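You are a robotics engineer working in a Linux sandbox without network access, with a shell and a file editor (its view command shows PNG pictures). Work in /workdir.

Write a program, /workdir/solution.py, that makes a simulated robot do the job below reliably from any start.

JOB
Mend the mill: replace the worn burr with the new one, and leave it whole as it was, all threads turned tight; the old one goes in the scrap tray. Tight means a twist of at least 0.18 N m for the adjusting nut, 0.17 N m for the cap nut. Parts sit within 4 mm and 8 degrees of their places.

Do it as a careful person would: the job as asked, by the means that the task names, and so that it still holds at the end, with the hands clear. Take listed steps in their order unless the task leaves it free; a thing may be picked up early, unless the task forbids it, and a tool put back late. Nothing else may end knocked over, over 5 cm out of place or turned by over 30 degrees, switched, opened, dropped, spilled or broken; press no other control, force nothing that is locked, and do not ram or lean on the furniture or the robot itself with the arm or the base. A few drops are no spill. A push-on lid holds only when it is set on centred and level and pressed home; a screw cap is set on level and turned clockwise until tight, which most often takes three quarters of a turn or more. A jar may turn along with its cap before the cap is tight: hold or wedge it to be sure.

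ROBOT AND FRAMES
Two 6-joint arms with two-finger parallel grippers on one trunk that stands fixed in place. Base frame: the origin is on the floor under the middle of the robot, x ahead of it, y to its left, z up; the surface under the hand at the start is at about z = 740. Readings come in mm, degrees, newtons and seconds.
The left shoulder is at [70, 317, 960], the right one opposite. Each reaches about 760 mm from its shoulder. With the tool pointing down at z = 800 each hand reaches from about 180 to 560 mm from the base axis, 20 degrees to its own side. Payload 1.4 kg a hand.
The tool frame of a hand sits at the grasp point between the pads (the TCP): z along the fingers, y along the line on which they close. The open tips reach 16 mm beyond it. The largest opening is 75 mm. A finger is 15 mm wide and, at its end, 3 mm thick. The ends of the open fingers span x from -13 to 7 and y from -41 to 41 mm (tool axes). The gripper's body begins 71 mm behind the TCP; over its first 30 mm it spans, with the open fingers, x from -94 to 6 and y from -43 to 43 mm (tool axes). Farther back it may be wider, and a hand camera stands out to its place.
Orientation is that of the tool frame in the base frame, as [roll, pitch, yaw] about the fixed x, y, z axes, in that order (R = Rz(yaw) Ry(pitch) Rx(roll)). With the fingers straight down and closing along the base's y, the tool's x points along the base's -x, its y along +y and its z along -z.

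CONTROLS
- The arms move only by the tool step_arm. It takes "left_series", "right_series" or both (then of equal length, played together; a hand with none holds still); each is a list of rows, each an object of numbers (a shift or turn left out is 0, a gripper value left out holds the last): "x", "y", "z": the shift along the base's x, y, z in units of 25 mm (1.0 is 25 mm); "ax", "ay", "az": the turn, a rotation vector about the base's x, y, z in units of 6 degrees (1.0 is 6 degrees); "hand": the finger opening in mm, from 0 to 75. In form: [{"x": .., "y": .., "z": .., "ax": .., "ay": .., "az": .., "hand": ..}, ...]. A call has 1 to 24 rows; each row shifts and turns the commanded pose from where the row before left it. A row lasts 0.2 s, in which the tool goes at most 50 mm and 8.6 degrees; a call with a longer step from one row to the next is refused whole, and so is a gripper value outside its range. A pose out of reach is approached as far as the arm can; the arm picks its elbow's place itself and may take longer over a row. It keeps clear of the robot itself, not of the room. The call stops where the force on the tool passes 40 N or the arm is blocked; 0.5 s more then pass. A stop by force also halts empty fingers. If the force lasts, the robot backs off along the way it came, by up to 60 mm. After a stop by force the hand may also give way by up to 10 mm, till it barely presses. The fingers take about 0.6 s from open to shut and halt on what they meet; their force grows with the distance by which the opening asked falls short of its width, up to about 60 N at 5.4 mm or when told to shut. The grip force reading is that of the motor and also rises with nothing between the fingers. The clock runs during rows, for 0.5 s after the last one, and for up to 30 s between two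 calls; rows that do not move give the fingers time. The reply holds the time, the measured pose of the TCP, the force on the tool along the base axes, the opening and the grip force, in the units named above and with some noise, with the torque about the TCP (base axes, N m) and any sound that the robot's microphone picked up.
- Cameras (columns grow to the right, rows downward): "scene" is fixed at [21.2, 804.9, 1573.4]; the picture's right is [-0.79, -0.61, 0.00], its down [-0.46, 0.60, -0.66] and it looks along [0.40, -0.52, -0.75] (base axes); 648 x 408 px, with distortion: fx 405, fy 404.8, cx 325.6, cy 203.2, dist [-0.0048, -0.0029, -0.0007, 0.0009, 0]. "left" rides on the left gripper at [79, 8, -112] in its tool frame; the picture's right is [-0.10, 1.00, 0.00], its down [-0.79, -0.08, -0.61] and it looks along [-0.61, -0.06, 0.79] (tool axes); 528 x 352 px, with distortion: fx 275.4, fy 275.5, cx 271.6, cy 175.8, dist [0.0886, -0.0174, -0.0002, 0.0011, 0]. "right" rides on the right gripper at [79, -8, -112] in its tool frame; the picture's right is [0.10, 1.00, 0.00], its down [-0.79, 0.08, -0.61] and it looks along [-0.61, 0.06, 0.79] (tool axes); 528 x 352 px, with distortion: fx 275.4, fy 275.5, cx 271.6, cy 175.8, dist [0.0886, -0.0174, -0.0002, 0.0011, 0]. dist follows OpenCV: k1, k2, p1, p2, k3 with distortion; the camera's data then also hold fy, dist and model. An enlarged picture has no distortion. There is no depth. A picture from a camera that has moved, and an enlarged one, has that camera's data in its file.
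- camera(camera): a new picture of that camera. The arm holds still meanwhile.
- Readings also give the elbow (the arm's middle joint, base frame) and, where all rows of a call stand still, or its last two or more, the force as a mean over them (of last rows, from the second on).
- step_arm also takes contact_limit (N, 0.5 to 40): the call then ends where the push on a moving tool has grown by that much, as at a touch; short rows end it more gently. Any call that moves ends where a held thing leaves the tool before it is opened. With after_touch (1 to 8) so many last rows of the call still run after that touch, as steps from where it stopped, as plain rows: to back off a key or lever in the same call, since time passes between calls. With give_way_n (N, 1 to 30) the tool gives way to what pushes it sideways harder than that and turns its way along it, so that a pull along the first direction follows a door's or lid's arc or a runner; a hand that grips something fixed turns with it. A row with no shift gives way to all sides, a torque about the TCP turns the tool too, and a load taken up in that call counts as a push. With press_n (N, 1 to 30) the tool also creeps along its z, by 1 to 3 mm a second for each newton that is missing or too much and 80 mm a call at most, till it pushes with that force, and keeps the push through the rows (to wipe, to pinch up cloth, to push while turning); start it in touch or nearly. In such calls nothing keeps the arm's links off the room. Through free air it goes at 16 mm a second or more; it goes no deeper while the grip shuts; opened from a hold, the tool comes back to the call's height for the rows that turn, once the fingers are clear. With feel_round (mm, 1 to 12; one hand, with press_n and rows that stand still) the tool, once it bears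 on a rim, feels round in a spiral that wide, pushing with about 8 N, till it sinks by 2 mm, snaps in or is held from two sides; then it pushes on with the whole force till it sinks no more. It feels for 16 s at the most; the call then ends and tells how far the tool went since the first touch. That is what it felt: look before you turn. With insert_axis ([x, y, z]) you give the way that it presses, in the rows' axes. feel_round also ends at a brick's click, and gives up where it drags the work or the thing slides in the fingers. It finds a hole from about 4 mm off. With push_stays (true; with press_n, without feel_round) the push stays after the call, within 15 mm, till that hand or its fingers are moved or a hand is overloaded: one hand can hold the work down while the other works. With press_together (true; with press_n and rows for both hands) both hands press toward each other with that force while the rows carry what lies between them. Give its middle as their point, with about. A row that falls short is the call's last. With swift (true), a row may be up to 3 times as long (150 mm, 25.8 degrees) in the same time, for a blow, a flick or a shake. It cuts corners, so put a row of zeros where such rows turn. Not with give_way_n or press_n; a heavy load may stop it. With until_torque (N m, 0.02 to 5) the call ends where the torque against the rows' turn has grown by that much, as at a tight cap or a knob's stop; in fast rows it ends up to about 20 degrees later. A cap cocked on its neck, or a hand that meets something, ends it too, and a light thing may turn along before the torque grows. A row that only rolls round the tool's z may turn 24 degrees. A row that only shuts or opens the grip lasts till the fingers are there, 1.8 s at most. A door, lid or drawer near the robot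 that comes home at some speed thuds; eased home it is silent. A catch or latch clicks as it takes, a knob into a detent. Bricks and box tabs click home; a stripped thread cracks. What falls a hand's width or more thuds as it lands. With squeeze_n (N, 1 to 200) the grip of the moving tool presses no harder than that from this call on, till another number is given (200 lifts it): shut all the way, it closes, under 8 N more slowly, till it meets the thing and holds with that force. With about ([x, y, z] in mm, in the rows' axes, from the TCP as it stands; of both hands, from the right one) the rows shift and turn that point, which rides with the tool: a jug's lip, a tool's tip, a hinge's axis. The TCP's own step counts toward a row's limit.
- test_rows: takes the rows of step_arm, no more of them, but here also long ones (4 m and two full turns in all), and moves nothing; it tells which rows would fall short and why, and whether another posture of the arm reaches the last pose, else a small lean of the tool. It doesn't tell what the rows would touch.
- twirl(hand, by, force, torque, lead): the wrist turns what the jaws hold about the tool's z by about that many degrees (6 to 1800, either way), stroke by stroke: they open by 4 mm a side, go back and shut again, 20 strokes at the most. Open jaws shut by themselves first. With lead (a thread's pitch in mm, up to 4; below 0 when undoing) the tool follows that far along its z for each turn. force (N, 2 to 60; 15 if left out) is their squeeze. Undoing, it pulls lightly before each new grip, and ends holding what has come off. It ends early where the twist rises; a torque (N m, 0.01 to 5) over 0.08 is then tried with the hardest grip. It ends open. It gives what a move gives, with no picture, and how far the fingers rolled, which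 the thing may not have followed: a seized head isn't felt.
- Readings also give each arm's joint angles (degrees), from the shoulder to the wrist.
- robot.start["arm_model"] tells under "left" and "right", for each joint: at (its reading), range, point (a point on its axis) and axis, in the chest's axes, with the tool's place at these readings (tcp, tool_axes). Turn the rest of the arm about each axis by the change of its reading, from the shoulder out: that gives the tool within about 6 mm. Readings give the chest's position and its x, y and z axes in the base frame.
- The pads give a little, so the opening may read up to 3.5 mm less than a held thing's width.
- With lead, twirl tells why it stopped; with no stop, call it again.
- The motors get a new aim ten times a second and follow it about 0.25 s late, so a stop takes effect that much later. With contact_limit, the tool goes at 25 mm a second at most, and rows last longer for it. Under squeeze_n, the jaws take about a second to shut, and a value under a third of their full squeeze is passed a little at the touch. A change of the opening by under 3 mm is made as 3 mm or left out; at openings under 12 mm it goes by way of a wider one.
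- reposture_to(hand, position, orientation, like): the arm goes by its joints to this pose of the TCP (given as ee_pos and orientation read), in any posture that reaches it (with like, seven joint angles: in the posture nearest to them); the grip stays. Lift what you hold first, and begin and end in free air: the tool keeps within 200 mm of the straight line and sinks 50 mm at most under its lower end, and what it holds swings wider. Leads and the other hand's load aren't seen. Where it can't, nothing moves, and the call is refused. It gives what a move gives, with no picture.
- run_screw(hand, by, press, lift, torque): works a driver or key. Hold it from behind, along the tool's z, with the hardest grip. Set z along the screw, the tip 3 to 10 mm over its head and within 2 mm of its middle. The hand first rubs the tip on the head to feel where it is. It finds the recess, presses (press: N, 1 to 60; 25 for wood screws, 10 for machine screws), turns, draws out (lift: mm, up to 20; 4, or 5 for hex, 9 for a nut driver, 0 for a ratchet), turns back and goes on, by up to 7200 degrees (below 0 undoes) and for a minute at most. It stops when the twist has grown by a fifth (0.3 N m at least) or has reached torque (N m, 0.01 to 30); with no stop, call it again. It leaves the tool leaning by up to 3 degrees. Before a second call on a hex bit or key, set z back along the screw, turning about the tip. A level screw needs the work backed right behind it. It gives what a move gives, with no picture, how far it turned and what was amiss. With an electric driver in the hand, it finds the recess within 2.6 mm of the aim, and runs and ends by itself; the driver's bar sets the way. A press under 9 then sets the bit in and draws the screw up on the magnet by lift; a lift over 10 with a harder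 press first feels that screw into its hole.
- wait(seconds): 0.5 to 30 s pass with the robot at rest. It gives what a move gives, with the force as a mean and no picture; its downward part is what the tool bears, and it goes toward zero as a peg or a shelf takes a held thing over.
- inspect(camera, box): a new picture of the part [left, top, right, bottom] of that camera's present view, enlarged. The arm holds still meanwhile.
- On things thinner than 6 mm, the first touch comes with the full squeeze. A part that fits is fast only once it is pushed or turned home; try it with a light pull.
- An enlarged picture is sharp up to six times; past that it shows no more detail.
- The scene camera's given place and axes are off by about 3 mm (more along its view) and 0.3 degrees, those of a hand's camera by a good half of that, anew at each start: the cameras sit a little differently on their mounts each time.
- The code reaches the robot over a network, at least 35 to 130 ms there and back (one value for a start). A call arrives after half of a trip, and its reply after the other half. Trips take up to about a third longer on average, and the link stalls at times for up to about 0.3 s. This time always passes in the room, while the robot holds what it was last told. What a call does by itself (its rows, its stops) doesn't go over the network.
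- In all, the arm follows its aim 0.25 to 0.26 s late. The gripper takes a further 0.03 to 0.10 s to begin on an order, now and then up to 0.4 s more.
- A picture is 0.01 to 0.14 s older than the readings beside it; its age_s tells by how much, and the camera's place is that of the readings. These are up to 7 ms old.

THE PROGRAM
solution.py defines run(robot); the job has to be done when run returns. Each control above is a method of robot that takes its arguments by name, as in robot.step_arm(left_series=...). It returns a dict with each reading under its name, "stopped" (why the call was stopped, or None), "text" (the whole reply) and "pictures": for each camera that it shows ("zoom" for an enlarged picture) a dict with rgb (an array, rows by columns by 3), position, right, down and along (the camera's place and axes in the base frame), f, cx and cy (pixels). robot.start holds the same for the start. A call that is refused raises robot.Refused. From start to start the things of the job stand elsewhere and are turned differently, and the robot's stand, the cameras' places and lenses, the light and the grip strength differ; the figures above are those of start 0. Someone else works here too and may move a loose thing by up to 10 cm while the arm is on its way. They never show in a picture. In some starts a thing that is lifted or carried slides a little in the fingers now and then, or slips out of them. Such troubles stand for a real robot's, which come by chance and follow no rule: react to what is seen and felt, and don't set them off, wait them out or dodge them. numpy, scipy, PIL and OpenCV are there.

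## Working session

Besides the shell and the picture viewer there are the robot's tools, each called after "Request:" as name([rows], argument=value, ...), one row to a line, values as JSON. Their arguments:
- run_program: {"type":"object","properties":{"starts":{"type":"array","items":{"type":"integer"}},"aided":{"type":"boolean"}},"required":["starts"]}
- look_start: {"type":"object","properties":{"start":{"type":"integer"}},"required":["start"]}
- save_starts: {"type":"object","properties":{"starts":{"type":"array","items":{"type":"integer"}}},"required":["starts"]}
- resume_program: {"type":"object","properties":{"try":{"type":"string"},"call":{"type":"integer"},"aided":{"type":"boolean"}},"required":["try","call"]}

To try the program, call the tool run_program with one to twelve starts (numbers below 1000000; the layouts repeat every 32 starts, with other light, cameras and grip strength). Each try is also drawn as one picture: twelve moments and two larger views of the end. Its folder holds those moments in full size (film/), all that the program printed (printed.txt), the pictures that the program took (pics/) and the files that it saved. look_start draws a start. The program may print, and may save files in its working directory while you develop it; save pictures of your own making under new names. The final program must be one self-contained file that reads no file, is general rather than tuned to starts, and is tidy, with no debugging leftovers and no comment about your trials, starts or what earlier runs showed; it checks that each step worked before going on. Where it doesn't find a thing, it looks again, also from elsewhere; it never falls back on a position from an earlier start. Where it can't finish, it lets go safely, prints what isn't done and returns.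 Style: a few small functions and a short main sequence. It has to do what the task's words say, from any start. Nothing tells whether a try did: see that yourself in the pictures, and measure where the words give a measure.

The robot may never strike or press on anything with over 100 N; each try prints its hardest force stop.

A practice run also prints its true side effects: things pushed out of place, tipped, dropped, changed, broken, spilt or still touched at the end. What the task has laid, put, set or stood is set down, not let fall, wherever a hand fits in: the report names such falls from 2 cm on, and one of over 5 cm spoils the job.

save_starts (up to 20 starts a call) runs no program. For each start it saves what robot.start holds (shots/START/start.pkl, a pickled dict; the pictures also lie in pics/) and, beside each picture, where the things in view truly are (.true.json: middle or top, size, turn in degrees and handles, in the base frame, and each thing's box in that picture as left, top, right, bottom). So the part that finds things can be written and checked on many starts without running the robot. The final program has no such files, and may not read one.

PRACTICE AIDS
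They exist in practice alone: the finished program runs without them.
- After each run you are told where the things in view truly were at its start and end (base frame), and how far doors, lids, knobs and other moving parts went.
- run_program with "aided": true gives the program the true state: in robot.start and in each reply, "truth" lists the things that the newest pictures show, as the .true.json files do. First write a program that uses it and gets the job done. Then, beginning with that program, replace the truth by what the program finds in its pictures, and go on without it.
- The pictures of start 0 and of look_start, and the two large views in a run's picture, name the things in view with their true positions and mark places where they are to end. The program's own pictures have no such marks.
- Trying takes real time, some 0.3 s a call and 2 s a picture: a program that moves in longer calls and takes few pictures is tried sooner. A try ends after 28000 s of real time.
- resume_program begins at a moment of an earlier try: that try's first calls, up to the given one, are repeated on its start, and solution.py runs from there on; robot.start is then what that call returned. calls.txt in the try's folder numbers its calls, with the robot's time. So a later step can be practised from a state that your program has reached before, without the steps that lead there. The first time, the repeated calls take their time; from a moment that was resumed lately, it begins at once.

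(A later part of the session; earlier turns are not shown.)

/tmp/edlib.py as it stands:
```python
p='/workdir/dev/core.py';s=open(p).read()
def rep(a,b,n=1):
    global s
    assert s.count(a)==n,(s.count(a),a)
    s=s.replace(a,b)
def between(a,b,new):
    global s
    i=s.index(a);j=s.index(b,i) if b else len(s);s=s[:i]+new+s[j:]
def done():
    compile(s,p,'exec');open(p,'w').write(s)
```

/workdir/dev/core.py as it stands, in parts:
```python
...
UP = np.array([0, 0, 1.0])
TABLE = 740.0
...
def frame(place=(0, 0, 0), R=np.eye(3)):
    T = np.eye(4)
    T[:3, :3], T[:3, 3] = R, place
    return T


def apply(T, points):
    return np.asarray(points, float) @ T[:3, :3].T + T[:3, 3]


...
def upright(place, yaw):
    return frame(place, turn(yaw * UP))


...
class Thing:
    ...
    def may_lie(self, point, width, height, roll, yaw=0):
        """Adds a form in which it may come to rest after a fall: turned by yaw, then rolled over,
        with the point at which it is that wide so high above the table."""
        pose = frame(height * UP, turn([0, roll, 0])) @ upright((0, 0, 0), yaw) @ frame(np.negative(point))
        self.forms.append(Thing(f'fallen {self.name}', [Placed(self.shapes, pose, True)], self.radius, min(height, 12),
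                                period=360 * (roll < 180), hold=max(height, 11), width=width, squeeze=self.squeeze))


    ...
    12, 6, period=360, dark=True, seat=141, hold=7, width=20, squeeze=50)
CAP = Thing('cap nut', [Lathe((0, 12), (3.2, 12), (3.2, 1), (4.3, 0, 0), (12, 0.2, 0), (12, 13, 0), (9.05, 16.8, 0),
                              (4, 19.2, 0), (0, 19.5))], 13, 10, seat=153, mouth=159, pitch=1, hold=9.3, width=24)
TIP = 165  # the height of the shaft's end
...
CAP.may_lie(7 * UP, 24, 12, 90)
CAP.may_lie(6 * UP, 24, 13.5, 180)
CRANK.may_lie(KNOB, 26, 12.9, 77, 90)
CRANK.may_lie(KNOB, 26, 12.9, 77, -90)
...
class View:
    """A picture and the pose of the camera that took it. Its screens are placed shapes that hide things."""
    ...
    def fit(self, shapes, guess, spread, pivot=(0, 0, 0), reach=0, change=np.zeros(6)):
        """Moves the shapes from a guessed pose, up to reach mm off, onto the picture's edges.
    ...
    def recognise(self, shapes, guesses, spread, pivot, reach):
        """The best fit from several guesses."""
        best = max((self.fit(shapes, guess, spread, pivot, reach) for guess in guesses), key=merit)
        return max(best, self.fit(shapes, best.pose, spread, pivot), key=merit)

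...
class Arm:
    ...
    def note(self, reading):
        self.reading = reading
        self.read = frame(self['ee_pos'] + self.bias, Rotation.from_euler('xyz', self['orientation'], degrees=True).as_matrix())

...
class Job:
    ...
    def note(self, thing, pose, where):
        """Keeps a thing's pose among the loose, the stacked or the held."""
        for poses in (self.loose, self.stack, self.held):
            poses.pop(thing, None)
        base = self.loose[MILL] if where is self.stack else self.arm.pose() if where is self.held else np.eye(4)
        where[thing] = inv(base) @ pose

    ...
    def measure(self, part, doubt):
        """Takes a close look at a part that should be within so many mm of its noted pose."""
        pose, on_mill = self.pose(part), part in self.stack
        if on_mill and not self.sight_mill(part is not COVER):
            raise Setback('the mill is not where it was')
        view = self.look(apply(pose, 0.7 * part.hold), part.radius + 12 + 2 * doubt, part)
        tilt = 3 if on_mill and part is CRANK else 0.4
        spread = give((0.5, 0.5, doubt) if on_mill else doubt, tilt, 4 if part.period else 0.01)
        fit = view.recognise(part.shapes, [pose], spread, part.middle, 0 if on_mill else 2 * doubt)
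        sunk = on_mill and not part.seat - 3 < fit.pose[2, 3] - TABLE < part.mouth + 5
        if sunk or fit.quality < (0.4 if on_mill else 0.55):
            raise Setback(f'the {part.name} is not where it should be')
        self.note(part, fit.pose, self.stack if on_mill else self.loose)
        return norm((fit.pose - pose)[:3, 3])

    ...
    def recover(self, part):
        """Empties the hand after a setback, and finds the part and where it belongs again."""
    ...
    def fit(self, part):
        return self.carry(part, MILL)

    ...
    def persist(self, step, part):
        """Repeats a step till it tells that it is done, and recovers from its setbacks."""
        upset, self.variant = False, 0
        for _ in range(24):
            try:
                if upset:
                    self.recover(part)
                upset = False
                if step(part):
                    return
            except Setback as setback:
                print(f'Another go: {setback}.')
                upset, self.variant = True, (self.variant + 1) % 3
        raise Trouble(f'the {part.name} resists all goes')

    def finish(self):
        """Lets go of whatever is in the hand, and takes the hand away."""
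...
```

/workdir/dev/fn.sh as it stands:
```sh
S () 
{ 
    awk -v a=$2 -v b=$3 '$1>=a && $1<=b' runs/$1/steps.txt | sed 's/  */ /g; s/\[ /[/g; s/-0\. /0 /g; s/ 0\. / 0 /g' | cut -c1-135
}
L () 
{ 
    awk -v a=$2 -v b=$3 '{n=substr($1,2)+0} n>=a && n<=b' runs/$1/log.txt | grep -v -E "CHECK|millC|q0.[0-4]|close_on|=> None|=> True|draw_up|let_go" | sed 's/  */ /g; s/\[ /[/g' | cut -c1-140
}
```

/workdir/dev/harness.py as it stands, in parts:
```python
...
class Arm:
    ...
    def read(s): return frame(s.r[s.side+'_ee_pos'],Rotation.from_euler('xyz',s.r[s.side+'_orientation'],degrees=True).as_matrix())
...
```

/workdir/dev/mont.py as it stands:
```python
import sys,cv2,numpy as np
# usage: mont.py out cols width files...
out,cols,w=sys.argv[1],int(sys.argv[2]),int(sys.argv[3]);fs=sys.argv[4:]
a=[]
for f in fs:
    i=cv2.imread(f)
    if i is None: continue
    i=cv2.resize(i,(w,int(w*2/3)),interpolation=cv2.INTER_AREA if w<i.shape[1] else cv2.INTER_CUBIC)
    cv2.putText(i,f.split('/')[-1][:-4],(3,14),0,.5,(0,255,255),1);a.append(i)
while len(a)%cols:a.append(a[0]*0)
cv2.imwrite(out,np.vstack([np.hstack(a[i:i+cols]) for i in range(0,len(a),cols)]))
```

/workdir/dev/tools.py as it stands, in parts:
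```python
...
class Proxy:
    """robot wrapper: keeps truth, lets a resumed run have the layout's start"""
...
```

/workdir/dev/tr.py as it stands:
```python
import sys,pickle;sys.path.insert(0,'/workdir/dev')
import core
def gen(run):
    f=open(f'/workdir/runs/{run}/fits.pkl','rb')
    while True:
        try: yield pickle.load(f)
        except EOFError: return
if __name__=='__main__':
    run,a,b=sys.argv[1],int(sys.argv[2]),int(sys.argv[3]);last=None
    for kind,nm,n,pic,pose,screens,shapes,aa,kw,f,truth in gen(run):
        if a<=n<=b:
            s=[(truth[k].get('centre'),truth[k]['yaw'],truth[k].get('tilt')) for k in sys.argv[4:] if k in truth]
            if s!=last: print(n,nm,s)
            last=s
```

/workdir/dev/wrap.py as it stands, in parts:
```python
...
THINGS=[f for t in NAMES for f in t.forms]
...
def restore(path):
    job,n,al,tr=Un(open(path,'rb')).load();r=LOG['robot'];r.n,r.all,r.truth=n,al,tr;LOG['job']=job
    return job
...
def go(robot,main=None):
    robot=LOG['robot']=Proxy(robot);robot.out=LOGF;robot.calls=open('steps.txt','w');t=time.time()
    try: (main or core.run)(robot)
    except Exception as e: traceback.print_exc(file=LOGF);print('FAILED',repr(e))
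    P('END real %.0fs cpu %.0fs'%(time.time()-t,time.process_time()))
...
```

```bash
cd /workdir; . dev/fn.sh; awk '{n=substr($1,2)+0} n<=1700' runs/039_start104/log.txt | grep -v -E "q0\.[0-5]|millC" | sed 's/  */ /g; s/\[ /[/g' | cut -c1-170 | head -70; python3 dev/tr.py 039_start104 0 1700 "cap nut" | cut -c1-200
```

```text
#1140 t0 CHECKPOINT 1157 recover cap nut
#1140 t0 recover cap nut
#1140 t0 empty_hand cap nut
#1143 t1580 search cap nut
#1162 t1602 see cap2 q0.72 [-0.5 2.9 -5.8 0.4 0.5 -0. ] n 166
#1173 t1616 see cap q0.60 [-0.1 0.1 0.3 0.4 0.5 -0.1] n 198
#1173 t1616 see cap2 q0.93 [0.1 -0. -0.2 0.5 0.8 0.1] n 160
#1173 t1616 => True
#1177 t1622 CHECKPOINT 1194 fit cap nut
#1177 t1622 carry cap nut mill
#1177 t1622 tip_up cap nut
#1177 t1622 plan_tipping fallen cap nut
#1177 t1622 => (left, [5.6 0. 24.1]y180t30, [-8.4 0. 22.1]y180t42, [401.9 194.2 740. ]y11t0, [408. 228. 740.]y12t0)
#1177 t1622 take fallen cap nut [401.9 194.2 740. ]y11t0 [5.6 0. 24.1]y180t30
#1181 t1634 see cap2 q0.80 [-0. 0. -0. 0.1 0. 0. ] n 120
#1191 t1642 see cap2 q0.78 [-2.1 -0.5 0.7 0.1 -0. -0. ] n 168
#1198 t1648 close_on fallen cap nut 30
#1199 t1650 => None F [4.7 2. 13.1] [-0.02 -0.08 0.07] w 22.8
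#1199 t1650 draw_up fallen cap nut
#1201 t1652 => True
#1206 t1661 slide fallen cap nut [408. 228. 740.]y12t0 -5 -30 10
#1216 t1671 => (-1.45, 12.79) F [-3.9 0.2 6.9] [-0.05 0.1 -0.07] w 22.8
#1217 t1672 let_go fallen cap nut {}
#1219 t1675 search cap nut
#1339 t1817 see cap1 q0.63 [-5.9 2.8 0.1 0. 0.2 -13.3] n 153
#1371 t1858 see cap1 q0.64 [2.9 -5.6 -6.7 -0. -0.2 -18.7] n 121
#1536 t2049 see cap1 q0.62 [0. -0. -0. 0. 0.2 -0.3] n 154
#1565 t2087 see cap1 q0.68 [0.7 -0.4 -5.8 0. -0.2 16.1] n 123
#1568 t2087 => True
#1568 t2087 carry cap nut mill
#1568 t2087 tip_up cap nut
#1568 t2087 plan_tipping fallen cap nut
#1571 t2098 => (left, [5.6 0. 22.6]y180t30, [-8.4 0. 20.6]y180t42, [413.4 228.8 740. ]y88t0, [264. 20. 740.]y-82t0)
#1571 t2098 take fallen cap nut [413.4 228.8 740. ]y88t0 [5.6 0. 22.6]y180t30
#1575 t2107 CHECKPOINT 1650 recover cap nut
#1575 t2107 recover cap nut
#1575 t2107 empty_hand fallen cap nut
#1578 t2112 search cap nut
#1697 t2253 see cap1 q0.62 [-6. 3.2 0.3 0. 0.3 -13.5] n 153
Traceback (most recent call last):
 File "/workdir/dev/wrap.py", line 101, in go
 try: (main or core.run)(robot)
 ~~~~~~~~~~~~~~~~~~^^^^^^^
 File "solution.py", line 6, in main
 j.recover(CAP);j.persist(j.fit,CAP);j.persist(j.lock,CAP);j.finish()
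 ~~~~~~~~~^^^^^^^^^^^
 File "/workdir/dev/wrap.py", line 83, in f
 fn(s,*a,**k);return old(s,*a,**k)
 ~~~^^^^^^^^^^
 File "/workdir/dev/core.py", line 1275, in persist
 raise Trouble(f'the {part.name} resists all goes')
core.Trouble: the cap nut resists all goes
1147 mill [([396.0, 192.0, 750.0], 23.0, 180)]
1201 cap2 [([367.0, 191.0, 750.0], 21.0, 175)]
1223 mill [([405.0, 230.0, 750.0], 23.0, 153)]
```

```bash
cd /workdir; . dev/fn.sh; S 039_start104 1180 1222; python3 dev/mont.py /tmp/m.png 3 520 runs/039_start104/v1181* runs/039_start104/v1191* runs/039_start104/v1201* runs/039_start104/v1565*cap1* runs/039_start104/v1575*
```

```text
1180 1634 l 7 [5.9 5.2 -175.3 -6.3 34.6 0.1] -> [398.5 195. 802.1] [179.1 -28.1 -168.9] [-10.7 1.8 1.5] [-0.02 -0.1 0.08] 39.6
1182 1635 l 3 [-1.1 -3.3 -33.5 -0.5 0.6 -0.1] -> [398.1 193.8 771. ] [179.2 -29.2 -168.9] [3.9 0 -1.4] [0.06 0.08 0.01] 39.6
1183 1636 l 1 [0.6 -1.3 -1.3 -0.2 -0.5 0 ] -> [399.3 192.7 768.8] [179.5 -28.9 -169. ] [3.8 -0.1 0.6] [0.08 0.05 -0.03] 39.6
1184 1637 l 4 [-0.4 -0.6 -19.4 0 -0.3 0 ] -> [400.4 191.8 754.7] [179.9 -28.4 -169.2] [-8.2 1.8 4.2] [0.1 -0.05 -0.05] 39.6
1185 1638 l 1 [-1.2 0.3 -4.2 0.2 0.2 0 ] -> [400.5 191.7 754.6] [179.9 -28.4 -169.2] [0.4 -0.1 4.2] [0.12 0.01 -0.05] 39.6
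1186 1639 l 1 [-1.3 0.3 -4.2 0.2 0.2 0 ] -> [400.4 191.6 754.5] [179.9 -28.3 -169.1] [2.6 0.7 5.9] [0.1 0 -0.06] 39.6
1187 1640 l 1 [-1.2 0.4 -4.1 0.2 0.3 -0.1] -> [400.1 192.1 754. ] [179.9 -28.4 -169.1] [4.7 -0.3 6.3] [0.14 0.01 -0.1 ] 39.6
1188 1640 l 1 [-1. 0 -3.7 0.2 0.2 -0.1] -> [400. 191.7 753.8] [179.6 -28.4 -168.9] [2. 0 7.3] [0.11 -0.02 -0.05] 39.6
1189 1641 l 1 [-0.9 0.3 -3.5 0 0.2 -0.1] -> [400.1 191.8 753.5] [179.5 -28.9 -168.8] [1.4 0.6 8.7] [0.19 -0.06 -0.04] 39.5
1190 1642 l 1 [-1. 0.3 -3.3 0 -0.2 -0.2] -> [400.6 191.9 753.2] [179.5 -28.8 -168.8] [8.5 -0.3 9.7] [0.29 0.04 -0.15] 39.5
1192 1643 l 1 [-3. -0.9 -3.3 0 -0.2 -0.3] -> [400.4 191.6 753.1] [179.8 -28.1 -169. ] [8. 1. 11.2] [0.24 -0.04 -0.11] 39.5
1193 1644 l 1 [-2.8 -0.4 -2.4 0.1 0.4 -0.1] -> [399.9 191.3 753. ] [179.8 -28. -169. ] [3.7 2.2 12.5] [0.22 -0.05 -0.16] 39.5
1194 1645 l 1 [-2.4 -0.1 -2.3 0.1 0.5 -0.1] -> [399.7 191.2 752.8] [179.7 -28. -169. ] [0.7 2.1 14. ] [0.19 -0.05 -0.15] 39.5
1195 1646 l 1 [-2.3 0 -2.1 0.1 0.5 -0.1] -> [399.7 191.2 752.7] [179.8 -28.2 -169. ] [2.3 0.8 13.2] [0.27 0 -0.11] 39.5
1196 1647 l 1 [-2.3 0 -2.1 0.2 0.4 -0.1] -> [399.6 191.1 752.5] [179.5 -28.2 -169.1] [4. 2.2 14.7] [0.24 0.01 -0.06] 39.6
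1197 1648 l 1 [-2.2 0 -1.9 -0.1 0.3 0.1] -> [399.5 191. 752.5] [179.7 -28. -169.1] [3.6 2. 15.4] [0.28 -0.05 -0.14] 39.5
1198 1648 l 1 [-2.1 0.1 -1.9 0.1 0.5 0 ] -> [399. 191.2 752.2] [179.7 -28. -169.1] [5. 0.7 17.6] [0.29 -0.11 -0.13] 39.5
1199 1650 l 1 [0. 0 0. 0 0. 0.] -> [387.1 192.2 751.4] [179.2 -31.3 -168.6] [4.7 2. 13.1] [-0.02 -0.08 0.07] 22.8
1200 1652 l 7 [-0.2 0.2 39.9 -0.3 -0.2 0 ] -> [370.6 191.5 754.6] [178.6 -33.6 -168.8] [6.1 0.5 0 ] [-0.11 0.06 0.08] 22.8
1202 1655 l 6 [-6. -2.3 222.6 7.8 -39.4 -0.5] -> [370.5 189.5 968.8] [177.7 8.5 -169.6] [-3.3 1.1 -2.4] [-0.06 -0.07 -0.01] 22.8
1203 1656 l 1 [0. 0 8.8 0 0. 0 ] -> [369.3 189. 976.4] [177.6 8.3 -169.8] [-1. 0.4 -2.6] [-0.05 -0.04 0 ] 22.8
1204 1658 l 6 [21.6 36.2 0.9 5.2 -34.9 1.2] -> [389.8 225.2 978.1] [179.4 42.9 -168.1] [4.7 -0.7 2. ] [-0.02 0.11 0.04] 22.8
1205 1660 l 7 [0.4 0.3 -171.2 0.1 -0.6 0.3] -> [389.7 226.6 809.9] [179.6 44.1 -167.6] [0.7 -1.7 1.9] [0.03 0.13 0.05] 22.8
1206 1661 l 1 [0.5 -1.1 -5. 0 0.6 -0.1] -> [387.8 226.1 802.7] [178.9 43.3 -168.2] [-3.8 3.7 1.4] [-0.11 -0.01 -0.06] 22.8
1207 1662 l 2 [1.6 -0.4 -4.9 -0.3 -0.3 0.1] -> [390.7 225.6 798.8] [179.3 43.5 -167.8] [-0.6 0 0.5] [0.04 0.04 0.02] 22.8
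1208 1663 l 2 [0 0.1 -4.9 -0.1 0 -0.1] -> [391.7 225. 795.5] [179.5 43.7 -167.7] [0. -0.4 1.3] [0.01 0.04 -0.03] 22.8
1209 1664 l 2 [-0.7 0.2 -4.9 0 0.2 0 ] -> [391.1 224.9 789.5] [179.5 43.7 -167.7] [1. 0.1 0.4] [0.06 0.04 0.02] 22.8
1210 1665 l 2 [-0.2 0.2 -4.9 0 0.2 0 ] -> [391.4 225.4 784.7] [179.5 43.7 -167.7] [0.1 -0.5 1.1] [0.07 0.07 -0.01] 22.8
1211 1666 l 2 [-0.4 0 -4.9 0 0.2 0 ] -> [388.9 225.5 779.2] [179.2 43. -168. ] [0.1 0.4 -1. ] [0.1 -0.02 0.03] 22.8
1212 1667 l 2 [0.5 0 -5. -0.1 -0.5 0.1] -> [391.1 225. 775.3] [179.8 43.5 -167.6] [-0.2 -0.7 1.2] [0.05 0.03 0.01] 22.8
1213 1668 l 2 [-0.2 0 -4.9 0.2 0 0.1] -> [390.9 225.8 769.9] [179.4 43.6 -167.6] [0. -1. 3.2] [0.06 0.1 0.1 ] 22.8
1214 1669 l 2 [0 0 -4.9 -0.1 0.1 -0.2] -> [392.8 224.7 766.5] [179.9 44.2 -167.3] [-0.8 -0.7 3.4] [0.01 0.11 0.02] 22.8
1215 1670 l 2 [-1.8 0.5 -4.9 0.2 0.7 -0.1] -> [394.2 223.4 766.1] [-180. 44.6 -167.6] [-4.9 2.7 7.4] [-0.07 -0.01 -0.11] 22.8
1216 1671 l 2 [0.5 -0.1 -4.9 0.2 1.1 0.2] -> [398.9 223.6 765.9] [-179.9 44.7 -167.3] [-3.9 0.2 6.9] [-0.05 0.1 -0.07] 22.8
1217 1672 l 2 [0. 0 12.8 0 0. 0 ] -> [391.8 225.4 767.1] [178.6 42.5 -168.4] [0.4 -0.6 -2.6] [0.03 -0.12 0 ] 22.8
1218 1673 l 1 [0. 0 0. 0 0. 0.] -> [390.2 225.7 766. ] [178.5 42. -168.6] [0.2 -0.3 -1.1] [-0.01 -0.03 0.02] 37.7
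1219 1675 l 5 [0. 0 39.5 0 0. 0 ] -> [389.7 225.4 805.4] [178.4 41.9 -168.7] [-1. 1.4 -1.9] [0.01 -0.05 0.02] 37.7
1220 1676 l 5 [0.6 -0.2 172. 0 0 0 ] -> [391.5 226. 976.1] [178.5 41.8 -168.6] [-0.8 -0.1 -2.8] [-0.06 -0.11 0.02] 37.7
1221 1678 l 1 [-1.2 -0.8 1.3 0.1 -0.1 0 ] -> [390.4 223.7 979.4] [178.6 42. -168.3] [-3.6 3.2 -3.3] [-0.03 -0.05 -0.03] 7.4
1222 1679 l 1 [-0.1 1.5 -2. 0.1 0.1 -0.3] -> [391. 224.7 978.5] [178.7 42.2 -168.4] [1.5 -1.7 2.3] [0.02 0.11 0.03] 0.0
```

View /tmp/m.png

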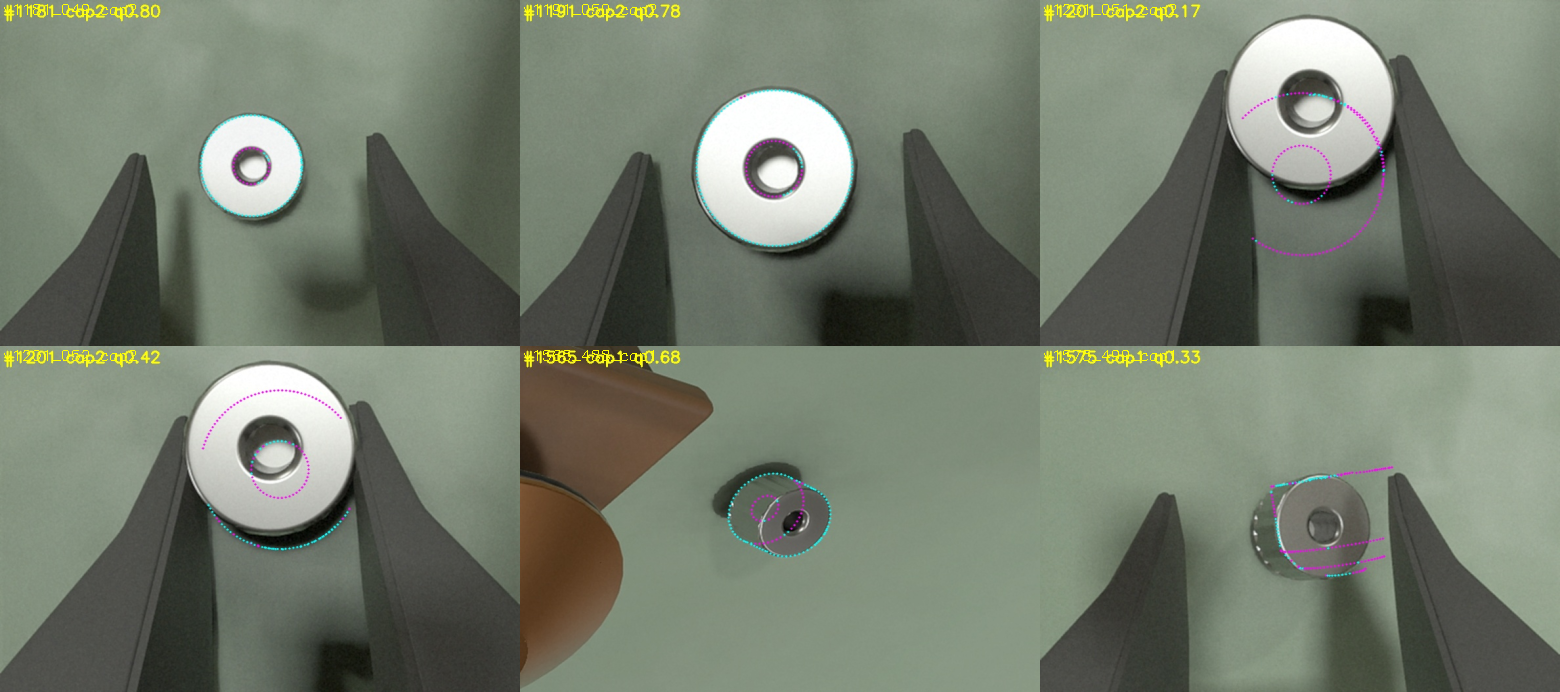

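```bash
cd /workdir; cat > /tmp/e1.py <<'EOF'
exec(open('/tmp/edlib.py').read())
rep('''(4.3, 0, 0), (12, 0.2, 0), (12, 13, 0), (9.05, 16.8, 0),
                              (4, 19.2, 0), (0, 19.5))], 13, 10,''','''(4.3, 0, 0), (11.3, 0, 0), (12, 0.2, 0), (12, 13, 0),
                              (9.05, 16.8, 0), (4, 19.2, 0), (0, 19.5))],
            13, 10,''')
rep('''CAP.may_lie(6 * UP, 24, 13.5, 180)
''','''for roll in (128, 154, 180):
    CAP.may_lie(6 * UP, 24, 13.6, roll)
''')
rep('''        upset, self.variant = False, 0
        for _ in range(24):
''','''        upset, setbacks, self.variant = False, 0, 0
        for _ in range(20):
''')
rep('''                upset, self.variant = True, (self.variant + 1) % 3
''','''                upset, setbacks = True, setbacks + 1
                self.variant = setbacks % 3
                if setbacks > 8:
                    break
''')
done()
EOF
python3 /tmp/e1.py; sed -n 1,80p dev/tools.py
```

```text
import pickle,sys,os,time
import numpy as np,cv2
np.set_printoptions(precision=2,suppress=True,linewidth=220)
def draw(v,k=2):
    im=cv2.resize(v.picture['rgb'][:,:,::-1],None,fx=k,fy=k,interpolation=cv2.INTER_CUBIC);im=(255*(im/255.)**.75).astype(np.uint8)
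    for L in getattr(v,'all',[]):
        for u,ok in zip(L['u'],L['ok']):
            cv2.circle(im,tuple(np.int32(((u+.5)*k-.5)*16)),18,(255,255,0) if ok else (255,0,255),-1,cv2.LINE_AA,4)
    return im
def hook(S):
    """keep every fit's points on the view, for drawing"""
    old=S.View.fit
    def fit(self,*a,**k):
        self.last=None;f=old(self,*a,**k)
        if self.last: self.all=getattr(self,'all',[])+[self.last]
        return f
    S.View.fit=fit
def save(v,name): cv2.imwrite(name+'.png',draw(v))
class Proxy:
    """robot wrapper: keeps truth, lets a resumed run have the layout's start"""
    def __init__(s,robot,shot=None):
        s.robot=robot;s.start=robot.start;s.truth={};s.n=0;s.all=0;s.last=None;s.t=0;s.out=sys.stdout;s.calls=None
        if shot is not None: s.start=pickle.load(open(f'/workdir/shots/{shot}/start.pkl','rb'))
    def __getattr__(s,name):
        if name=='Refused': return s.robot.Refused
        def f(**k):
            r=getattr(s.robot,name)(**k);s.n+=name!='test_rows';s.all+=1;s.last=r;s.t=r.get('time',s.t)
            for t in r.get('truth') or []: s.truth[t['name']]=t
            if s.calls and name!='test_rows':
                for sd in('left','right'):
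                    if sd+'_series' in k:
                        d=np.sum([[w.get(c,0) for c in('x','y','z','ax','ay','az')] for w in k[sd+'_series']],0)*np.repeat([25,6],3)
                        print(s.n,'%.0f'%s.t,sd[0],len(k[sd+'_series']),d.round(1),'->',*[np.array(r[sd+'_'+c]) for c in('ee_pos','orientation','contact_force','wrist_torque','gripper_width')],file=s.calls,flush=True)
            if r.get('stopped'): print('   STOP',r['stopped'][:110],file=s.out)
            ex=[l for l in r['text'].split('\n') if any(w in l.lower() for w in('sound','heard','click','thud','crack'))]
            if ex: print('   SOUND',ex,file=s.out)
            return r
        return f
    def tr(s,n):
        t=s.truth.get(n);return t and (t['centre'],t['yaw'],t['tilt'],t['foot_top_z'])
def show(A,n=''):
    print(n,'#%d'%A.robot.n,A.pose()[:3,3],'F',A['contact_force'],A['wrist_torque'],'w',A['gripper_width'],A['finger_force'])
def sheet(V,out='/tmp/m.png',cols=3,w=640):
    a=[cv2.resize(draw(v),(w,w*2//3),interpolation=cv2.INTER_AREA) for v in V]
    while len(a)%cols:a.append(a[0]*0)
    cv2.imwrite(out,np.vstack([np.hstack(a[i:i+cols]) for i in range(0,len(a),cols)]))
def boot(robot,core,side='left',shot=14,M=None,errors=None):
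    robot=Proxy(robot,shot);A=core.Arm(robot,side);A.find_mount(A.wide);A.call('wait',seconds=.5)
    A.errors[:]=[-1.65,-0.05,0.76,0.35,-4.06,0.54,0,0,0,0,0,0,2.78,4.25,0.47,-0.31,-1.7,-1.2];A.spread[:6,:6]*=.01;A.spread[12:,12:]*=.1
    return robot,A
```

```bash
cd /workdir; python3 - <<'EOF'
p='/workdir/dev/tools.py';s=open(p).read()
s=s.replace("            r=getattr(s.robot,name)(**k);","            if time.time()-T0>4200: raise RuntimeError('dev time limit')\n            r=getattr(s.robot,name)(**k);")
s=s.replace("class Proxy:","T0=time.time()\nclass Proxy:")
open(p,'w').write(s)
EOF
cat > /tmp/c1.py <<'EOF'
import sys;sys.path.insert(0,'/workdir/dev')
from tr import *;from core import *
np.set_printoptions(precision=1,suppress=True,linewidth=200)
F={'cap':CAP.forms[0],'cap1':CAP.forms[1],'cap2':CAP.forms[4]}
def view(pic,pose,screens):
    v=View(pic);v.pose=pose;v.screens=screens;return v
res={k:[] for k in F}
for run,lim in (('037_start104',2100),('037_start100',9999),('037_start101',9999),('037_start102',9999),('037_start105',9999),('039_start104',1600)):
    for kind,nm,n,pic,pose,screens,shapes,a,k,f,truth in gen(run):
        if n>lim: break
        if nm in F and kind=='recognise' and f[1]>0.6 and len(a[0])<4:
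            g=view(pic,pose,screens).recognise(F[nm].shapes,*a,**k)
            d=(g.pose-f[0])[:3,3]
            res[nm].append((f[1],g.quality,*d))
            if nm=='cap2': print(run,n,'%.2f %.2f'%(f[1],g.quality),d,g.pose[2,3].round(1))
for k,r in res.items():
    r=np.array(r);print(k,len(r),np.round(r.mean(0),2).tolist(),np.round(r.std(0),2).tolist())
# tilted form
for kind,nm,n,pic,pose,screens,shapes,a,k,f,truth in gen('039_start104'):
    if n>1700: break
    if n>1220 and nm=='cap1' and f[1]>0.45:
        v=view(pic,pose,screens);g0=a[0][0]
        print(n,[round(v.recognise(fo.shapes,[upright(g0[:3,3],y) for y in range(0,fo.period or 1,12)],a[1],fo.middle,a[3]).quality,2) for fo in CAP.forms])
EOF
timeout 550 python3 /tmp/c1.py
```

```text
037_start104 1162 0.75 0.82 [-2.7  0.6  5.3] 738.3
037_start104 1173 0.92 0.83 [-2.5  1.1  4. ] 739.5
037_start104 1181 0.78 0.60 [-0.3 -0.2  5.4] 732.4
037_start104 1191 0.77 0.52 [-0.2 -0.3  3.1] 730.7
037_start104 1201 0.75 0.45 [ 0.  -0.2  3.4] 733.2
037_start104 1201 0.76 0.56 [ 2.7 -1.4  4.6] 734.6
037_start104 1356 0.85 0.82 [-0.8  0.4  1.4] 737.5
037_start104 1360 0.78 0.95 [-0.4  0.3 11.4] 737.9
037_start104 1372 0.80 0.59 [-0.2 -0.4  3.8] 731.3
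037_start104 1382 0.74 0.74 [ 0.1 -0.5  8. ] 738.1
037_start104 1382 0.76 0.77 [1.7 3.7 8.4] 738.7
037_start104 1576 0.86 0.84 [-0.2  0.1  0.7] 737.4
037_start104 1580 0.77 0.64 [-0.5 -0.4  5.8] 731.7
037_start104 1590 0.80 0.59 [-0.2 -0.4  3.9] 730.1
037_start104 1600 0.66 0.70 [-0.4  0.1  8.2] 736.6
037_start104 1600 0.65 0.72 [-2.6 -2.5  7.8] 736.8
037_start104 1691 0.90 0.85 [-0.1  0.   0. ] 737.6
037_start104 1695 0.77 0.60 [-0.4 -0.4  5.5] 731.2
037_start104 1704 0.79 0.59 [-0.3 -0.4  3.9] 729.7
037_start104 1714 0.64 0.73 [-0.3  0.4  7.8] 735.7
037_start104 1714 0.67 0.76 [2.1 1.  8.1] 736.4
037_start104 1925 0.83 0.84 [-0.4  0.2  0.7] 737.7
037_start104 1929 0.90 0.88 [-0.2  0.3  0.2] 739.8
037_start104 1935 0.79 0.78 [ 0.   0.  -0.1] 739.7
037_start104 1963 0.86 0.84 [ 0.   0.  -0.1] 737.7
037_start104 1971 0.90 0.90 [-0.2  0.3  0.2] 739.0
037_start104 1974 0.81 0.84 [-0.1  0.2 -0. ] 739.2
037_start104 1981 0.82 0.82 [ 0.9 -1.4 -0.5] 776.6
037_start104 1981 0.80 0.84 [ 1.  -1.4 -0.6] 776.6
037_start104 2063 0.67 0.49 [ 0.5 -0.7 -2.1] 730.6
039_start104 1162 0.72 0.79 [-2.   0.5  3.9] 738.1
039_start104 1173 0.93 0.90 [-1.7  0.8  2.8] 738.6
039_start104 1181 0.80 0.56 [-0.1 -0.2  5.1] 732.1
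039_start104 1191 0.78 0.52 [-0.2 -0.2  3.7] 731.5
cap 97 [0.88, 0.88, -0.0, -0.0, 0.0] [0.07, 0.07, 0.0, 0.0, 0.0]
cap1 36 [0.77, 0.65, -1.21, 0.66, 0.99] [0.05, 0.07, 1.07, 0.6, 1.47]
cap2 34 [0.79, 0.73, -0.24, -0.03, 3.63] [0.08, 0.14, 1.15, 0.97, 3.27]
1235 [np.float64(0.42), np.float64(0.47), np.float64(0.49), np.float64(0.44), np.float64(0.22)]
1268 [np.float64(0.41), np.float64(0.47), np.float64(0.49), np.float64(0.9), np.float64(0.31)]
1301 [np.float64(0.31), np.float64(0.52), np.float64(0.42), np.float64(0.36), np.float64(0.38)]
1339 [np.float64(0.38), np.float64(0.57), np.float64(0.52), np.float64(0.93), np.float64(0.32)]
1354 [np.float64(0.31), np.float64(0.47), np.float64(0.47), np.float64(0.36), np.float64(0.38)]
1371 [np.float64(0.34), np.float64(0.52), np.float64(0.45), np.float64(0.92), np.float64(0.28)]
1430 [np.float64(0.37), np.float64(0.59), np.float64(0.52), np.float64(0.45), np.float64(0.23)]
1439 [np.float64(0.33), np.float64(0.44), np.float64(0.56), np.float64(0.7), np.float64(0.35)]
1464 [np.float64(0.32), np.float64(0.51), np.float64(0.43), np.float64(0.88), np.float64(0.3)]
1499 [np.float64(0.37), np.float64(0.5), np.float64(0.48), np.float64(0.38), np.float64(0.31)]
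1536 [np.float64(0.38), np.float64(0.59), np.float64(0.49), np.float64(0.91), np.float64(0.32)]
1565 [np.float64(0.37), np.float64(0.54), np.float64(0.46), np.float64(0.93), np.float64(0.34)]
1594 [np.float64(0.36), np.float64(0.54), np.float64(0.53), np.float64(0.41), np.float64(0.35)]
1627 [np.float64(0.41), np.float64(0.5), np.float64(0.48), np.float64(0.9), np.float64(0.3)]
1659 [np.float64(0.28), np.float64(0.49), np.float64(0.38), np.float64(0.36), np.float64(0.37)]
1663 [np.float64(0.22), np.float64(0.41), np.float64(0.32), np.float64(0.3), np.float64(0.21)]
1697 [np.float64(0.38), np.float64(0.58), np.float64(0.49), np.float64(0.93), np.float64(0.32)]
```

```bash
cd /workdir; cat > /tmp/e1.py <<'EOF'
exec(open('/tmp/edlib.py').read())
rep('''(4.3, 0, 0), (11.3, 0, 0), (12, 0.2, 0), (12, 13, 0),
                              (9.05, 16.8, 0), (4, 19.2, 0), (0, 19.5))],
            13, 10,''','''(4.3, 0, 0), (12, 0.2, 0), (12, 13, 0), (9.05, 16.8, 0),
                              (4, 19.2, 0), (0, 19.5))], 13, 10,''')
rep('''        self.note(part, fit.pose, self.stack if on_mill else self.loose)
        return norm''','''        sight = apply(fit.pose, part.middle) - view.pose[:3, 3]
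        astray = 0 if on_mill else fit.pose[2, 3] - np.clip(fit.pose[2, 3], TABLE - 3, TABLE + 5)
        self.note(part, frame(-astray * sight / sight[2]) @ fit.pose, self.stack if on_mill else self.loose)
        return norm''')
done()
EOF
python3 /tmp/e1.py
cat > /tmp/c2.py <<'EOF'
import sys,glob,os;sys.path.insert(0,'/workdir/dev')
from tr import *;from core import *
Z={}
for run in sorted(glob.glob('/workdir/runs/03[67]_*')):
    for kind,nm,n,pic,pose,screens,shapes,a,k,f,truth in gen(os.path.basename(run)):
        if kind=='recognise' and f[1]>0.55 and len(a[0])==1 and abs(a[0][0][2,3]-740)<8 and nm not in('mill','tray') and a[1][0,0]<100:
            Z.setdefault(nm,[]).append(f[0][2,3]-740)
for k,z in Z.items(): print(k,len(z),np.percentile(z,[0,2,10,50,90,98,100]).round(1))
for kind,nm,n,pic,pose,screens,shapes,a,k,f,truth in gen('039_start104'):
    if n>1400: break
    if n>1220 and nm=='cap1' and f[1]>0.45:
        v=View(pic);v.pose=pose;v.screens=screens;g0=a[0][0]
        print(n,[float(round(v.recognise(fo.shapes,[upright(g0[:3,3],y) for y in range(0,fo.period or 1,12)],a[1],fo.middle,a[3]).quality,2)) for fo in CAP.forms])
EOF
timeout 550 python3 /tmp/c2.py
```

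```text
cap 70 [-4.4 -3.8 -2.1 -0.9 -0.2  0.3  0.7]
crank 102 [-6.6 -4.5 -3.6 -1.4  0.5  1.2  1.6]
cover 77 [-4.2 -3.9 -1.5 -0.2  1.6  3.   3.9]
nut 75 [-3.2 -3.  -2.4 -0.7  1.   1.3  1.8]
spacer 73 [-4.  -2.7 -2.1 -0.   1.5  1.8  2.2]
burr 97 [-4.2 -3.7 -2.   1.1  5.   7.9  8.2]
cap2 8 [-14.3 -14.3 -14.1  -7.1  -0.3  -0.2  -0.2]
cap1 18 [-6.1 -5.6 -4.6 -3.1 -0.9  0.4  0.6]
1235 [0.4, 0.51, 0.55, 0.46, 0.38]
1268 [0.41, 0.54, 0.56, 0.94, 0.3]
1301 [0.31, 0.49, 0.43, 0.4, 0.38]
1339 [0.38, 0.63, 0.62, 0.97, 0.34]
1354 [0.31, 0.47, 0.51, 0.42, 0.32]
1371 [0.34, 0.64, 0.49, 0.92, 0.38]
```

```bash
cd /workdir; cat > /tmp/e1.py <<'EOF'
exec(open('/tmp/edlib.py').read())
rep('''        astray = 0 if on_mill else fit.pose[2, 3] - np.clip(fit.pose[2, 3], TABLE - 3, TABLE + 5)
        self.note(part, frame(-astray * sight / sight[2]) @ fit.pose,''','''        too_deep = max(TABLE - 4.5 - fit.pose[2, 3], 0)  # the distance is the least sure, and nothing lies below the table
        self.note(part, frame(too_deep * sight / sight[2]) @ fit.pose,''')
done()
EOF
python3 /tmp/e1.py; sed -i 's/>4200/>1500/' dev/tools.py
```

```text
(no output)
```

Request:
resume_program(try="037_start104", call=1157, aided=true)

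```text
start 104: the program ran to its end; ended at 1759 s after 168 calls; force stops 0; side effects: ml top is still touched; picture: runs/040_start104/film.png
truly, at the start (base frame, mm): coffee mill middle [418.0, 47.0, 822.0], turned -84.0 degrees; grounds drawer middle [402.0, 46.0, 772.0], turned -84.0 degrees; burr middle [455.0, -77.0, 753.0], turned -49.0 degrees; copper hopper cover middle [418.0, 48.0, 865.0], turned -84.0 degrees; crank handle middle [423.0, 3.0, 901.0], turned -84.0 degrees; cap nut middle [418.0, 47.0, 903.0], turned -84.0 degrees; scrap top [490.0, -210.0, 744.0], turned -90.0 degrees; scrap tray middle [490.0, -210.0, 751.0], turned -90.0 degrees; leaflet middle [716.0, 95.0, 873.0], turned -100.0 degrees
truly, at the end (base frame, mm): coffee mill middle [418.0, 47.0, 822.0], turned -84.0 degrees; grounds drawer middle [402.0, 46.0, 772.0], turned -84.0 degrees; copper hopper cover middle [418.0, 48.0, 865.0], turned -82.0 degrees; crank handle middle [423.0, 1.0, 895.0], turned -84.0 degrees; cap nut middle [392.0, 193.0, 967.0], turned 23.0 degrees; worn burr middle [478.0, -219.0, 757.0], turned 175.0 degrees; scrap top [492.0, -210.0, 744.0], turned -90.0 degrees; leaflet middle [716.0, 95.0, 873.0], turned -100.0 degrees
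Another go: the fallen cap nut is not where it should be.
FAILED RuntimeError('dev time limit')
```

```bash
cd /workdir; tail -3 runs/040_start104/log.txt | cut -c1-200;  tail -1 runs/039_start104/log.txt; grep END runs/037*/log.txt; . dev/fn.sh; L 040_start104 1140 1400 | grep -v "q0.5" | head -50;  python3 dev/tr.py 040_start104 0 1700 "cap nut" | cut -c1-200; uptime; nproc
```

```text
                            ^^^^^^^^^^^^^^^^^^^^^^^^^^^^^^^^^^^^
RuntimeError: dev time limit
#1226 t1758  END real 209s cpu 106s
#8995 t11438  END real 10157s cpu 4833s
runs/037_start100/log.txt:#1289 t1741  END real 1275s cpu 66s
runs/037_start101/log.txt:#1354 t1912  END real 1404s cpu 87s
runs/037_start102/log.txt:#1260 t1789  END real 1329s cpu 71s
runs/037_start103/log.txt:#1404 t1904  END real 1452s cpu 107s
runs/037_start104/log.txt:#2069 t2650  END real 1982s cpu 404s
runs/037_start105/log.txt:#1258 t1825  END real 1369s cpu 77s
runs/037_start106/log.txt:#1294 t1844  END real 1421s cpu 97s
runs/037_start107/log.txt:#1227 t1680  END real 1283s cpu 66s
runs/037_start108/log.txt:#1460 t1958  END real 1518s cpu 119s
runs/037_start84/log.txt:#1299 t1843  END real 1363s cpu 74s
runs/037_start93/log.txt:#1541 t1986  END real 1410s cpu 71s
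runs/037_start94/log.txt:#1470 t1964  END real 1447s cpu 89s
#1140 t0 recover cap nut
#1140 t0 empty_hand cap nut
#1143 t1580 search cap nut
#1162 t1619 see cap4 q0.72 [0.6 -0.2 -1.1 0.2 0.4 -0.1] n 166
#1173 t1644 see cap q0.62 [-0.3 0.1 0.5 0.4 0.5 -0.1] n 203
#1173 t1644 see cap2 q0.60 [-9.2 -3.5 4.4 0. -0.1 12.1] n 142
#1173 t1644 see cap4 q0.90 [-0. 0. -0. 0.5 0.8 -0. ] n 159
#1177 t1652 carry cap nut mill
#1177 t1652 tip_up cap nut
#1177 t1652 plan_tipping fallen cap nut
#1180 t1660 => (right, [5.6 0. 24.2]y180t30, [-8.4 0. 22.2]y180t42, [477.7 -217.1 740. ]y88t0, [264. -12. 740.]y80t0)
#1180 t1660 take fallen cap nut [477.7 -217.1 740. ]y88t0 [5.6 0. 24.2]y180t30
#1184 t1674 recover cap nut
#1184 t1674 empty_hand fallen cap nut
#1187 t1679 search cap nut
#1202 t1709 see cap q0.61 [-0.2 -0.6 0.4 -0.3 0.3 -0.7] n 155
#1202 t1709 see cap4 q0.77 [-1.4 -2.3 -4.2 -0.3 0.4 -1.3] n 137
#1212 t1735 carry cap nut mill
#1212 t1735 tip_up cap nut
#1212 t1735 plan_tipping fallen cap nut
#1212 t1735 => (left, [5.6 0. 24.2]y180t30, [-8.4 0. 22.2]y180t42, [404.4 188.6 740. ]y20t0, [408. 228. 740.]y12t0)
#1212 t1735 take fallen cap nut [404.4 188.6 740. ]y20t0 [5.6 0. 24.2]y180t30
#1216 t1747 see cap4 q0.79 [-1.9 5.3 -13. 0. -0. 0. ] n 112
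#1220 t1751 see cap4 q0.75 [0. 0. -0.1 0.1 -0.1 0. ] n 175
#1225 t1756 see cap4 q0.73 [0. 0. -0.1 0.5 -0.4 0. ] n 147
#1225 t1756 see cap4 q0.70 [0.6 -0.8 -6.2 -3.4 -9. -0. ] n 153
#1226 t1758 END real 209s cpu 106s
1147 mill [([396.0, 192.0, 750.0], 23.0, 180)]
1225 cap4 [([394.0, 193.0, 783.0], 23.0, 179)]
 11:28:20 up 11:40,  0 users,  load average: 0.48, 0.35, 0.22
2
```

```bash
cd /workdir; python3 - <<'EOF'
p='/workdir/dev/tools.py';s=open(p).read()
s=s.replace("time.time()-T0>1500","time.time()-s.T0>s.LIMIT").replace("T0=time.time()\nclass Proxy:","class Proxy:\n    LIMIT=3600").replace("s.robot=robot;s.start","s.T0=time.time();s.robot=robot;s.start")
open(p,'w').write(s)
EOF
cat > solution.py <<'EOF'
import sys;sys.path.insert(0,'/workdir/dev')
from wrap import *
import wrap
Proxy.LIMIT=1200
def main(robot):
    keep=list(THINGS);THINGS[:]=[f for f in keep if f not in CAP.forms[2:4]]
    j=restore('/workdir/runs/037_start104/ck1157.pkl');THINGS[:]=keep
    for a in j.arms: a.note(robot.start)
    j.recover(CAP);j.persist(j.fit,CAP);j.persist(j.lock,CAP);j.finish()
def run(robot): go(robot,main)
EOF
sed -i '/^import wrap$/d' solution.py; python3 -c "
import ast;ast.parse(open('/workdir/dev/tools.py').read())"
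```

```text
(no output)
```

Request:
resume_program(try="037_start104", call=1157, aided=true)

```text
start 104: the program ran to its end; ended at 2419 s after 620 calls; force stops 0; side effects: none; picture: runs/041_start104/film.png
truly, at the start (base frame, mm): coffee mill middle [418.0, 47.0, 822.0], turned -84.0 degrees; grounds drawer middle [402.0, 46.0, 772.0], turned -84.0 degrees; burr middle [455.0, -77.0, 753.0], turned -49.0 degrees; copper hopper cover middle [418.0, 48.0, 865.0], turned -84.0 degrees; crank handle middle [423.0, 3.0, 901.0], turned -84.0 degrees; cap nut middle [418.0, 47.0, 903.0], turned -84.0 degrees; scrap top [490.0, -210.0, 744.0], turned -90.0 degrees; scrap tray middle [490.0, -210.0, 751.0], turned -90.0 degrees; leaflet middle [716.0, 95.0, 873.0], turned -100.0 degrees
truly, at the end (base frame, mm): coffee mill middle [418.0, 47.0, 822.0], turned -84.0 degrees; grounds drawer middle [402.0, 46.0, 772.0], turned -84.0 degrees; copper hopper cover middle [418.0, 48.0, 865.0], turned -82.0 degrees; crank handle middle [421.0, 3.0, 901.0], turned -87.0 degrees; cap nut middle [418.0, 47.0, 903.0], turned 160.0 degrees; worn burr middle [478.0, -219.0, 757.0], turned 175.0 degrees; scrap top [492.0, -210.0, 744.0], turned -90.0 degrees
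```

```bash
cd /workdir; . dev/fn.sh; L 041_start104 1140 1500 | grep -v "q0.5" | head -60;  python3 dev/tr.py 041_start104 0 1500 "cap nut" | cut -c1-200
```

```text
#1140 t0 recover cap nut
#1140 t0 empty_hand cap nut
#1143 t1580 search cap nut
#1162 t1623 see cap4 q0.73 [0.6 -0.2 -1.1 0.2 0.4 0. ] n 166
#1173 t1650 see cap q0.62 [-0.1 0. 0.2 0.4 0.5 -0.1] n 198
#1173 t1650 see cap4 q0.88 [0.1 -0. -0.1 0.5 0.8 -0. ] n 159
#1177 t1660 carry cap nut mill
#1177 t1660 tip_up cap nut
#1177 t1660 plan_tipping fallen cap nut
#1177 t1660 => (left, [5.6 0. 24.2]y180t30, [-8.4 0. 22.2]y180t42, [402.4 194. 740. ]y11t0, [408. 228. 740.]y12t0)
#1177 t1660 take fallen cap nut [402.4 194. 740. ]y11t0 [5.6 0. 24.2]y180t30
#1181 t1670 see cap4 q0.79 [-0. 0. -0. 0.2 0.1 0. ] n 120
#1185 t1674 see cap4 q0.76 [-0.2 -1.8 -6.1 0.1 -0. 0. ] n 172
#1195 t1684 see cap4 q0.73 [-0. -0. -0.1 -0.3 0.4 0. ] n 147
#1195 t1684 see cap4 q0.74 [2.2 -0.4 -5.7 -2.3 -10.1 -0. ] n 151
#1200 t1692 slide fallen cap nut [408. 228. 740.]y12t0 -5 -30 10
#1210 t1702 => (-2.24, 12.90) F [-0.2 -0.6 4.6] [0.06 0.04 -0.02] w 22.9
#1213 t1706 search cap nut
#1227 t1727 see cap4 q0.82 [0.7 -0. -1.1 0.3 0.5 0. ] n 164
#1227 t1727 carry cap nut mill
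#1227 t1727 tip_up cap nut
#1227 t1727 plan_tipping fallen cap nut
#1227 t1727 => (left, [5.6 0. 24.2]y180t30, [-8.4 0. 22.2]y180t42, [425.9 230.8 740. ]y28t0, [408. 228. 740.]y12t0)
#1227 t1727 take fallen cap nut [425.9 230.8 740. ]y28t0 [5.6 0. 24.2]y180t30
#1231 t1742 see cap4 q0.78 [-2.9 2.9 -13.4 0. -0. 0. ] n 113
#1236 t1747 see cap4 q0.74 [0. 0. -0.1 0.1 -0. -0. ] n 173
#1246 t1756 see cap4 q0.70 [-0.1 0.1 -6.1 2.2 -1.3 0. ] n 148
#1246 t1756 see cap4 q0.69 [0. 0.2 -6.2 2.9 -2.7 0. ] n 143
#1251 t1764 slide fallen cap nut [408. 228. 740.]y12t0 -5 -30 10
#1261 t1775 => (-1.20, 12.94) F [-6.7 2. 10. ] [-0.04 -0.04 -0.06] w 22.8
#1264 t1779 search cap nut
#1292 t1827 see cap1 q0.72 [0.8 -0.4 -1.1 0. -0.4 0.3] n 172
#1299 t1846 see cap1 q0.69 [-0. 0. 0.1 0. -0.2 0.1] n 213
#1305 t1856 see cap1 q0.78 [-4.5 4.9 -1.7 -0.1 -0.7 -12.5] n 183
#1305 t1856 carry cap nut mill
#1305 t1856 tip_up cap nut
#1305 t1856 plan_tipping fallen cap nut
#1305 t1856 => (left, [5.6 0. 22.6]y180t30, [-8.4 0. 20.6]y180t42, [400.7 222.8 740. ]y12t0, [264. 20. 740.]y-82t0)
#1305 t1856 take fallen cap nut [400.7 222.8 740. ]y12t0 [5.6 0. 22.6]y180t30
#1309 t1870 see cap1 q0.76 [0. 0. -0. -0. -0.3 0. ] n 156
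#1316 t1876 see cap1 q0.78 [0. -0. -0. 0. -0.2 0. ] n 226
#1320 t1881 see cap1 q0.71 [-0. 0.1 0.4 -0. 0. 0. ] n 192
#1320 t1881 see cap1 q0.73 [0.1 0. -0.2 -0. -0.3 0.2] n 192
#1325 t1891 slide fallen cap nut [264. 20. 740.]y-82t0 -5 -30 10
#1335 t1901 => (-0.44, 13.51) F [-1.3 2.5 6.5] [0.04 0.04 -0.01] w 23.1
#1338 t1905 search cap nut
#1357 t1943 see cap q0.84 [0. -0. -0.1 0.1 0.1 0. ] n 228
#1357 t1943 see cap4 q0.67 [-1.8 0.6 -6.8 0.2 0.2 0. ] n 165
#1357 t1943 carry cap nut mill
#1357 t1943 plan cap nut mill
#1357 t1943 => (left, [-3.6 0. 20.8]y180t15, [266. 20.8 740. ]y-56t0, [423.6 45. 893. ]y-37t0, mill)
#1357 t1943 take cap nut [266. 20.8 740. ]y-56t0 [-3.6 0. 20.8]y180t15
#1361 t1954 see cap q0.87 [-0. -0. 0. -0. 0. 0.] n 243
#1368 t1960 see cap q0.88 [-0. -0. 0. -0.1 0.1 -0. ] n 334
#1372 t1965 see cap q0.80 [-0.2 0. -0.1 0.4 -0. 0. ] n 282
#1372 t1965 see cap q0.81 [-0.2 0. -0.1 0.5 12. 0. ] n 283
#1372 t1965 put_on cap nut [423.6 45. 893. ]y-37t0
#1378 t1972 see cap q0.85 [-0. -0. 0. -0. 0. 0.] n 281
#1378 t1972 see cap q0.86 [-0.3 -0.1 0.1 -0.6 12.3 0. ] n 282
#1393 t1986 slide cap nut [423.6 45. 893. ]y13t0 -5 -1
1147 mill [([396.0, 192.0, 750.0], 23.0, 180)]
1195 cap4 [([396.0, 192.0, 784.0], 23.0, 179)]
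1217 mill [([416.0, 232.0, 750.0], 18.0, 180)]
1246 cap4 [([416.0, 233.0, 785.0], 18.0, 180)]
1268 mill [([396.0, 227.0, 752.0], -84.0, 87)]
1320 cap1 [([394.0, 227.0, 784.0], -80.0, 89)]
1342 mill [([261.0, 21.0, 750.0], 118.0, 0)]
1372 cap [([260.0, 24.0, 787.0], 118.0, 0)]
1377 mill [([417.0, 47.0, 929.0], -170.0, 0)]
1386 mill [([419.0, 49.0, 920.0], -169.0, 1)]
1424 mill [([418.0, 47.0, 908.0], 152.0, 0)]
1458 mill [([418.0, 47.0, 906.0], -83.0, 0)]
1490 mill [([418.0, 47.0, 904.0], 40.0, 0)]
```

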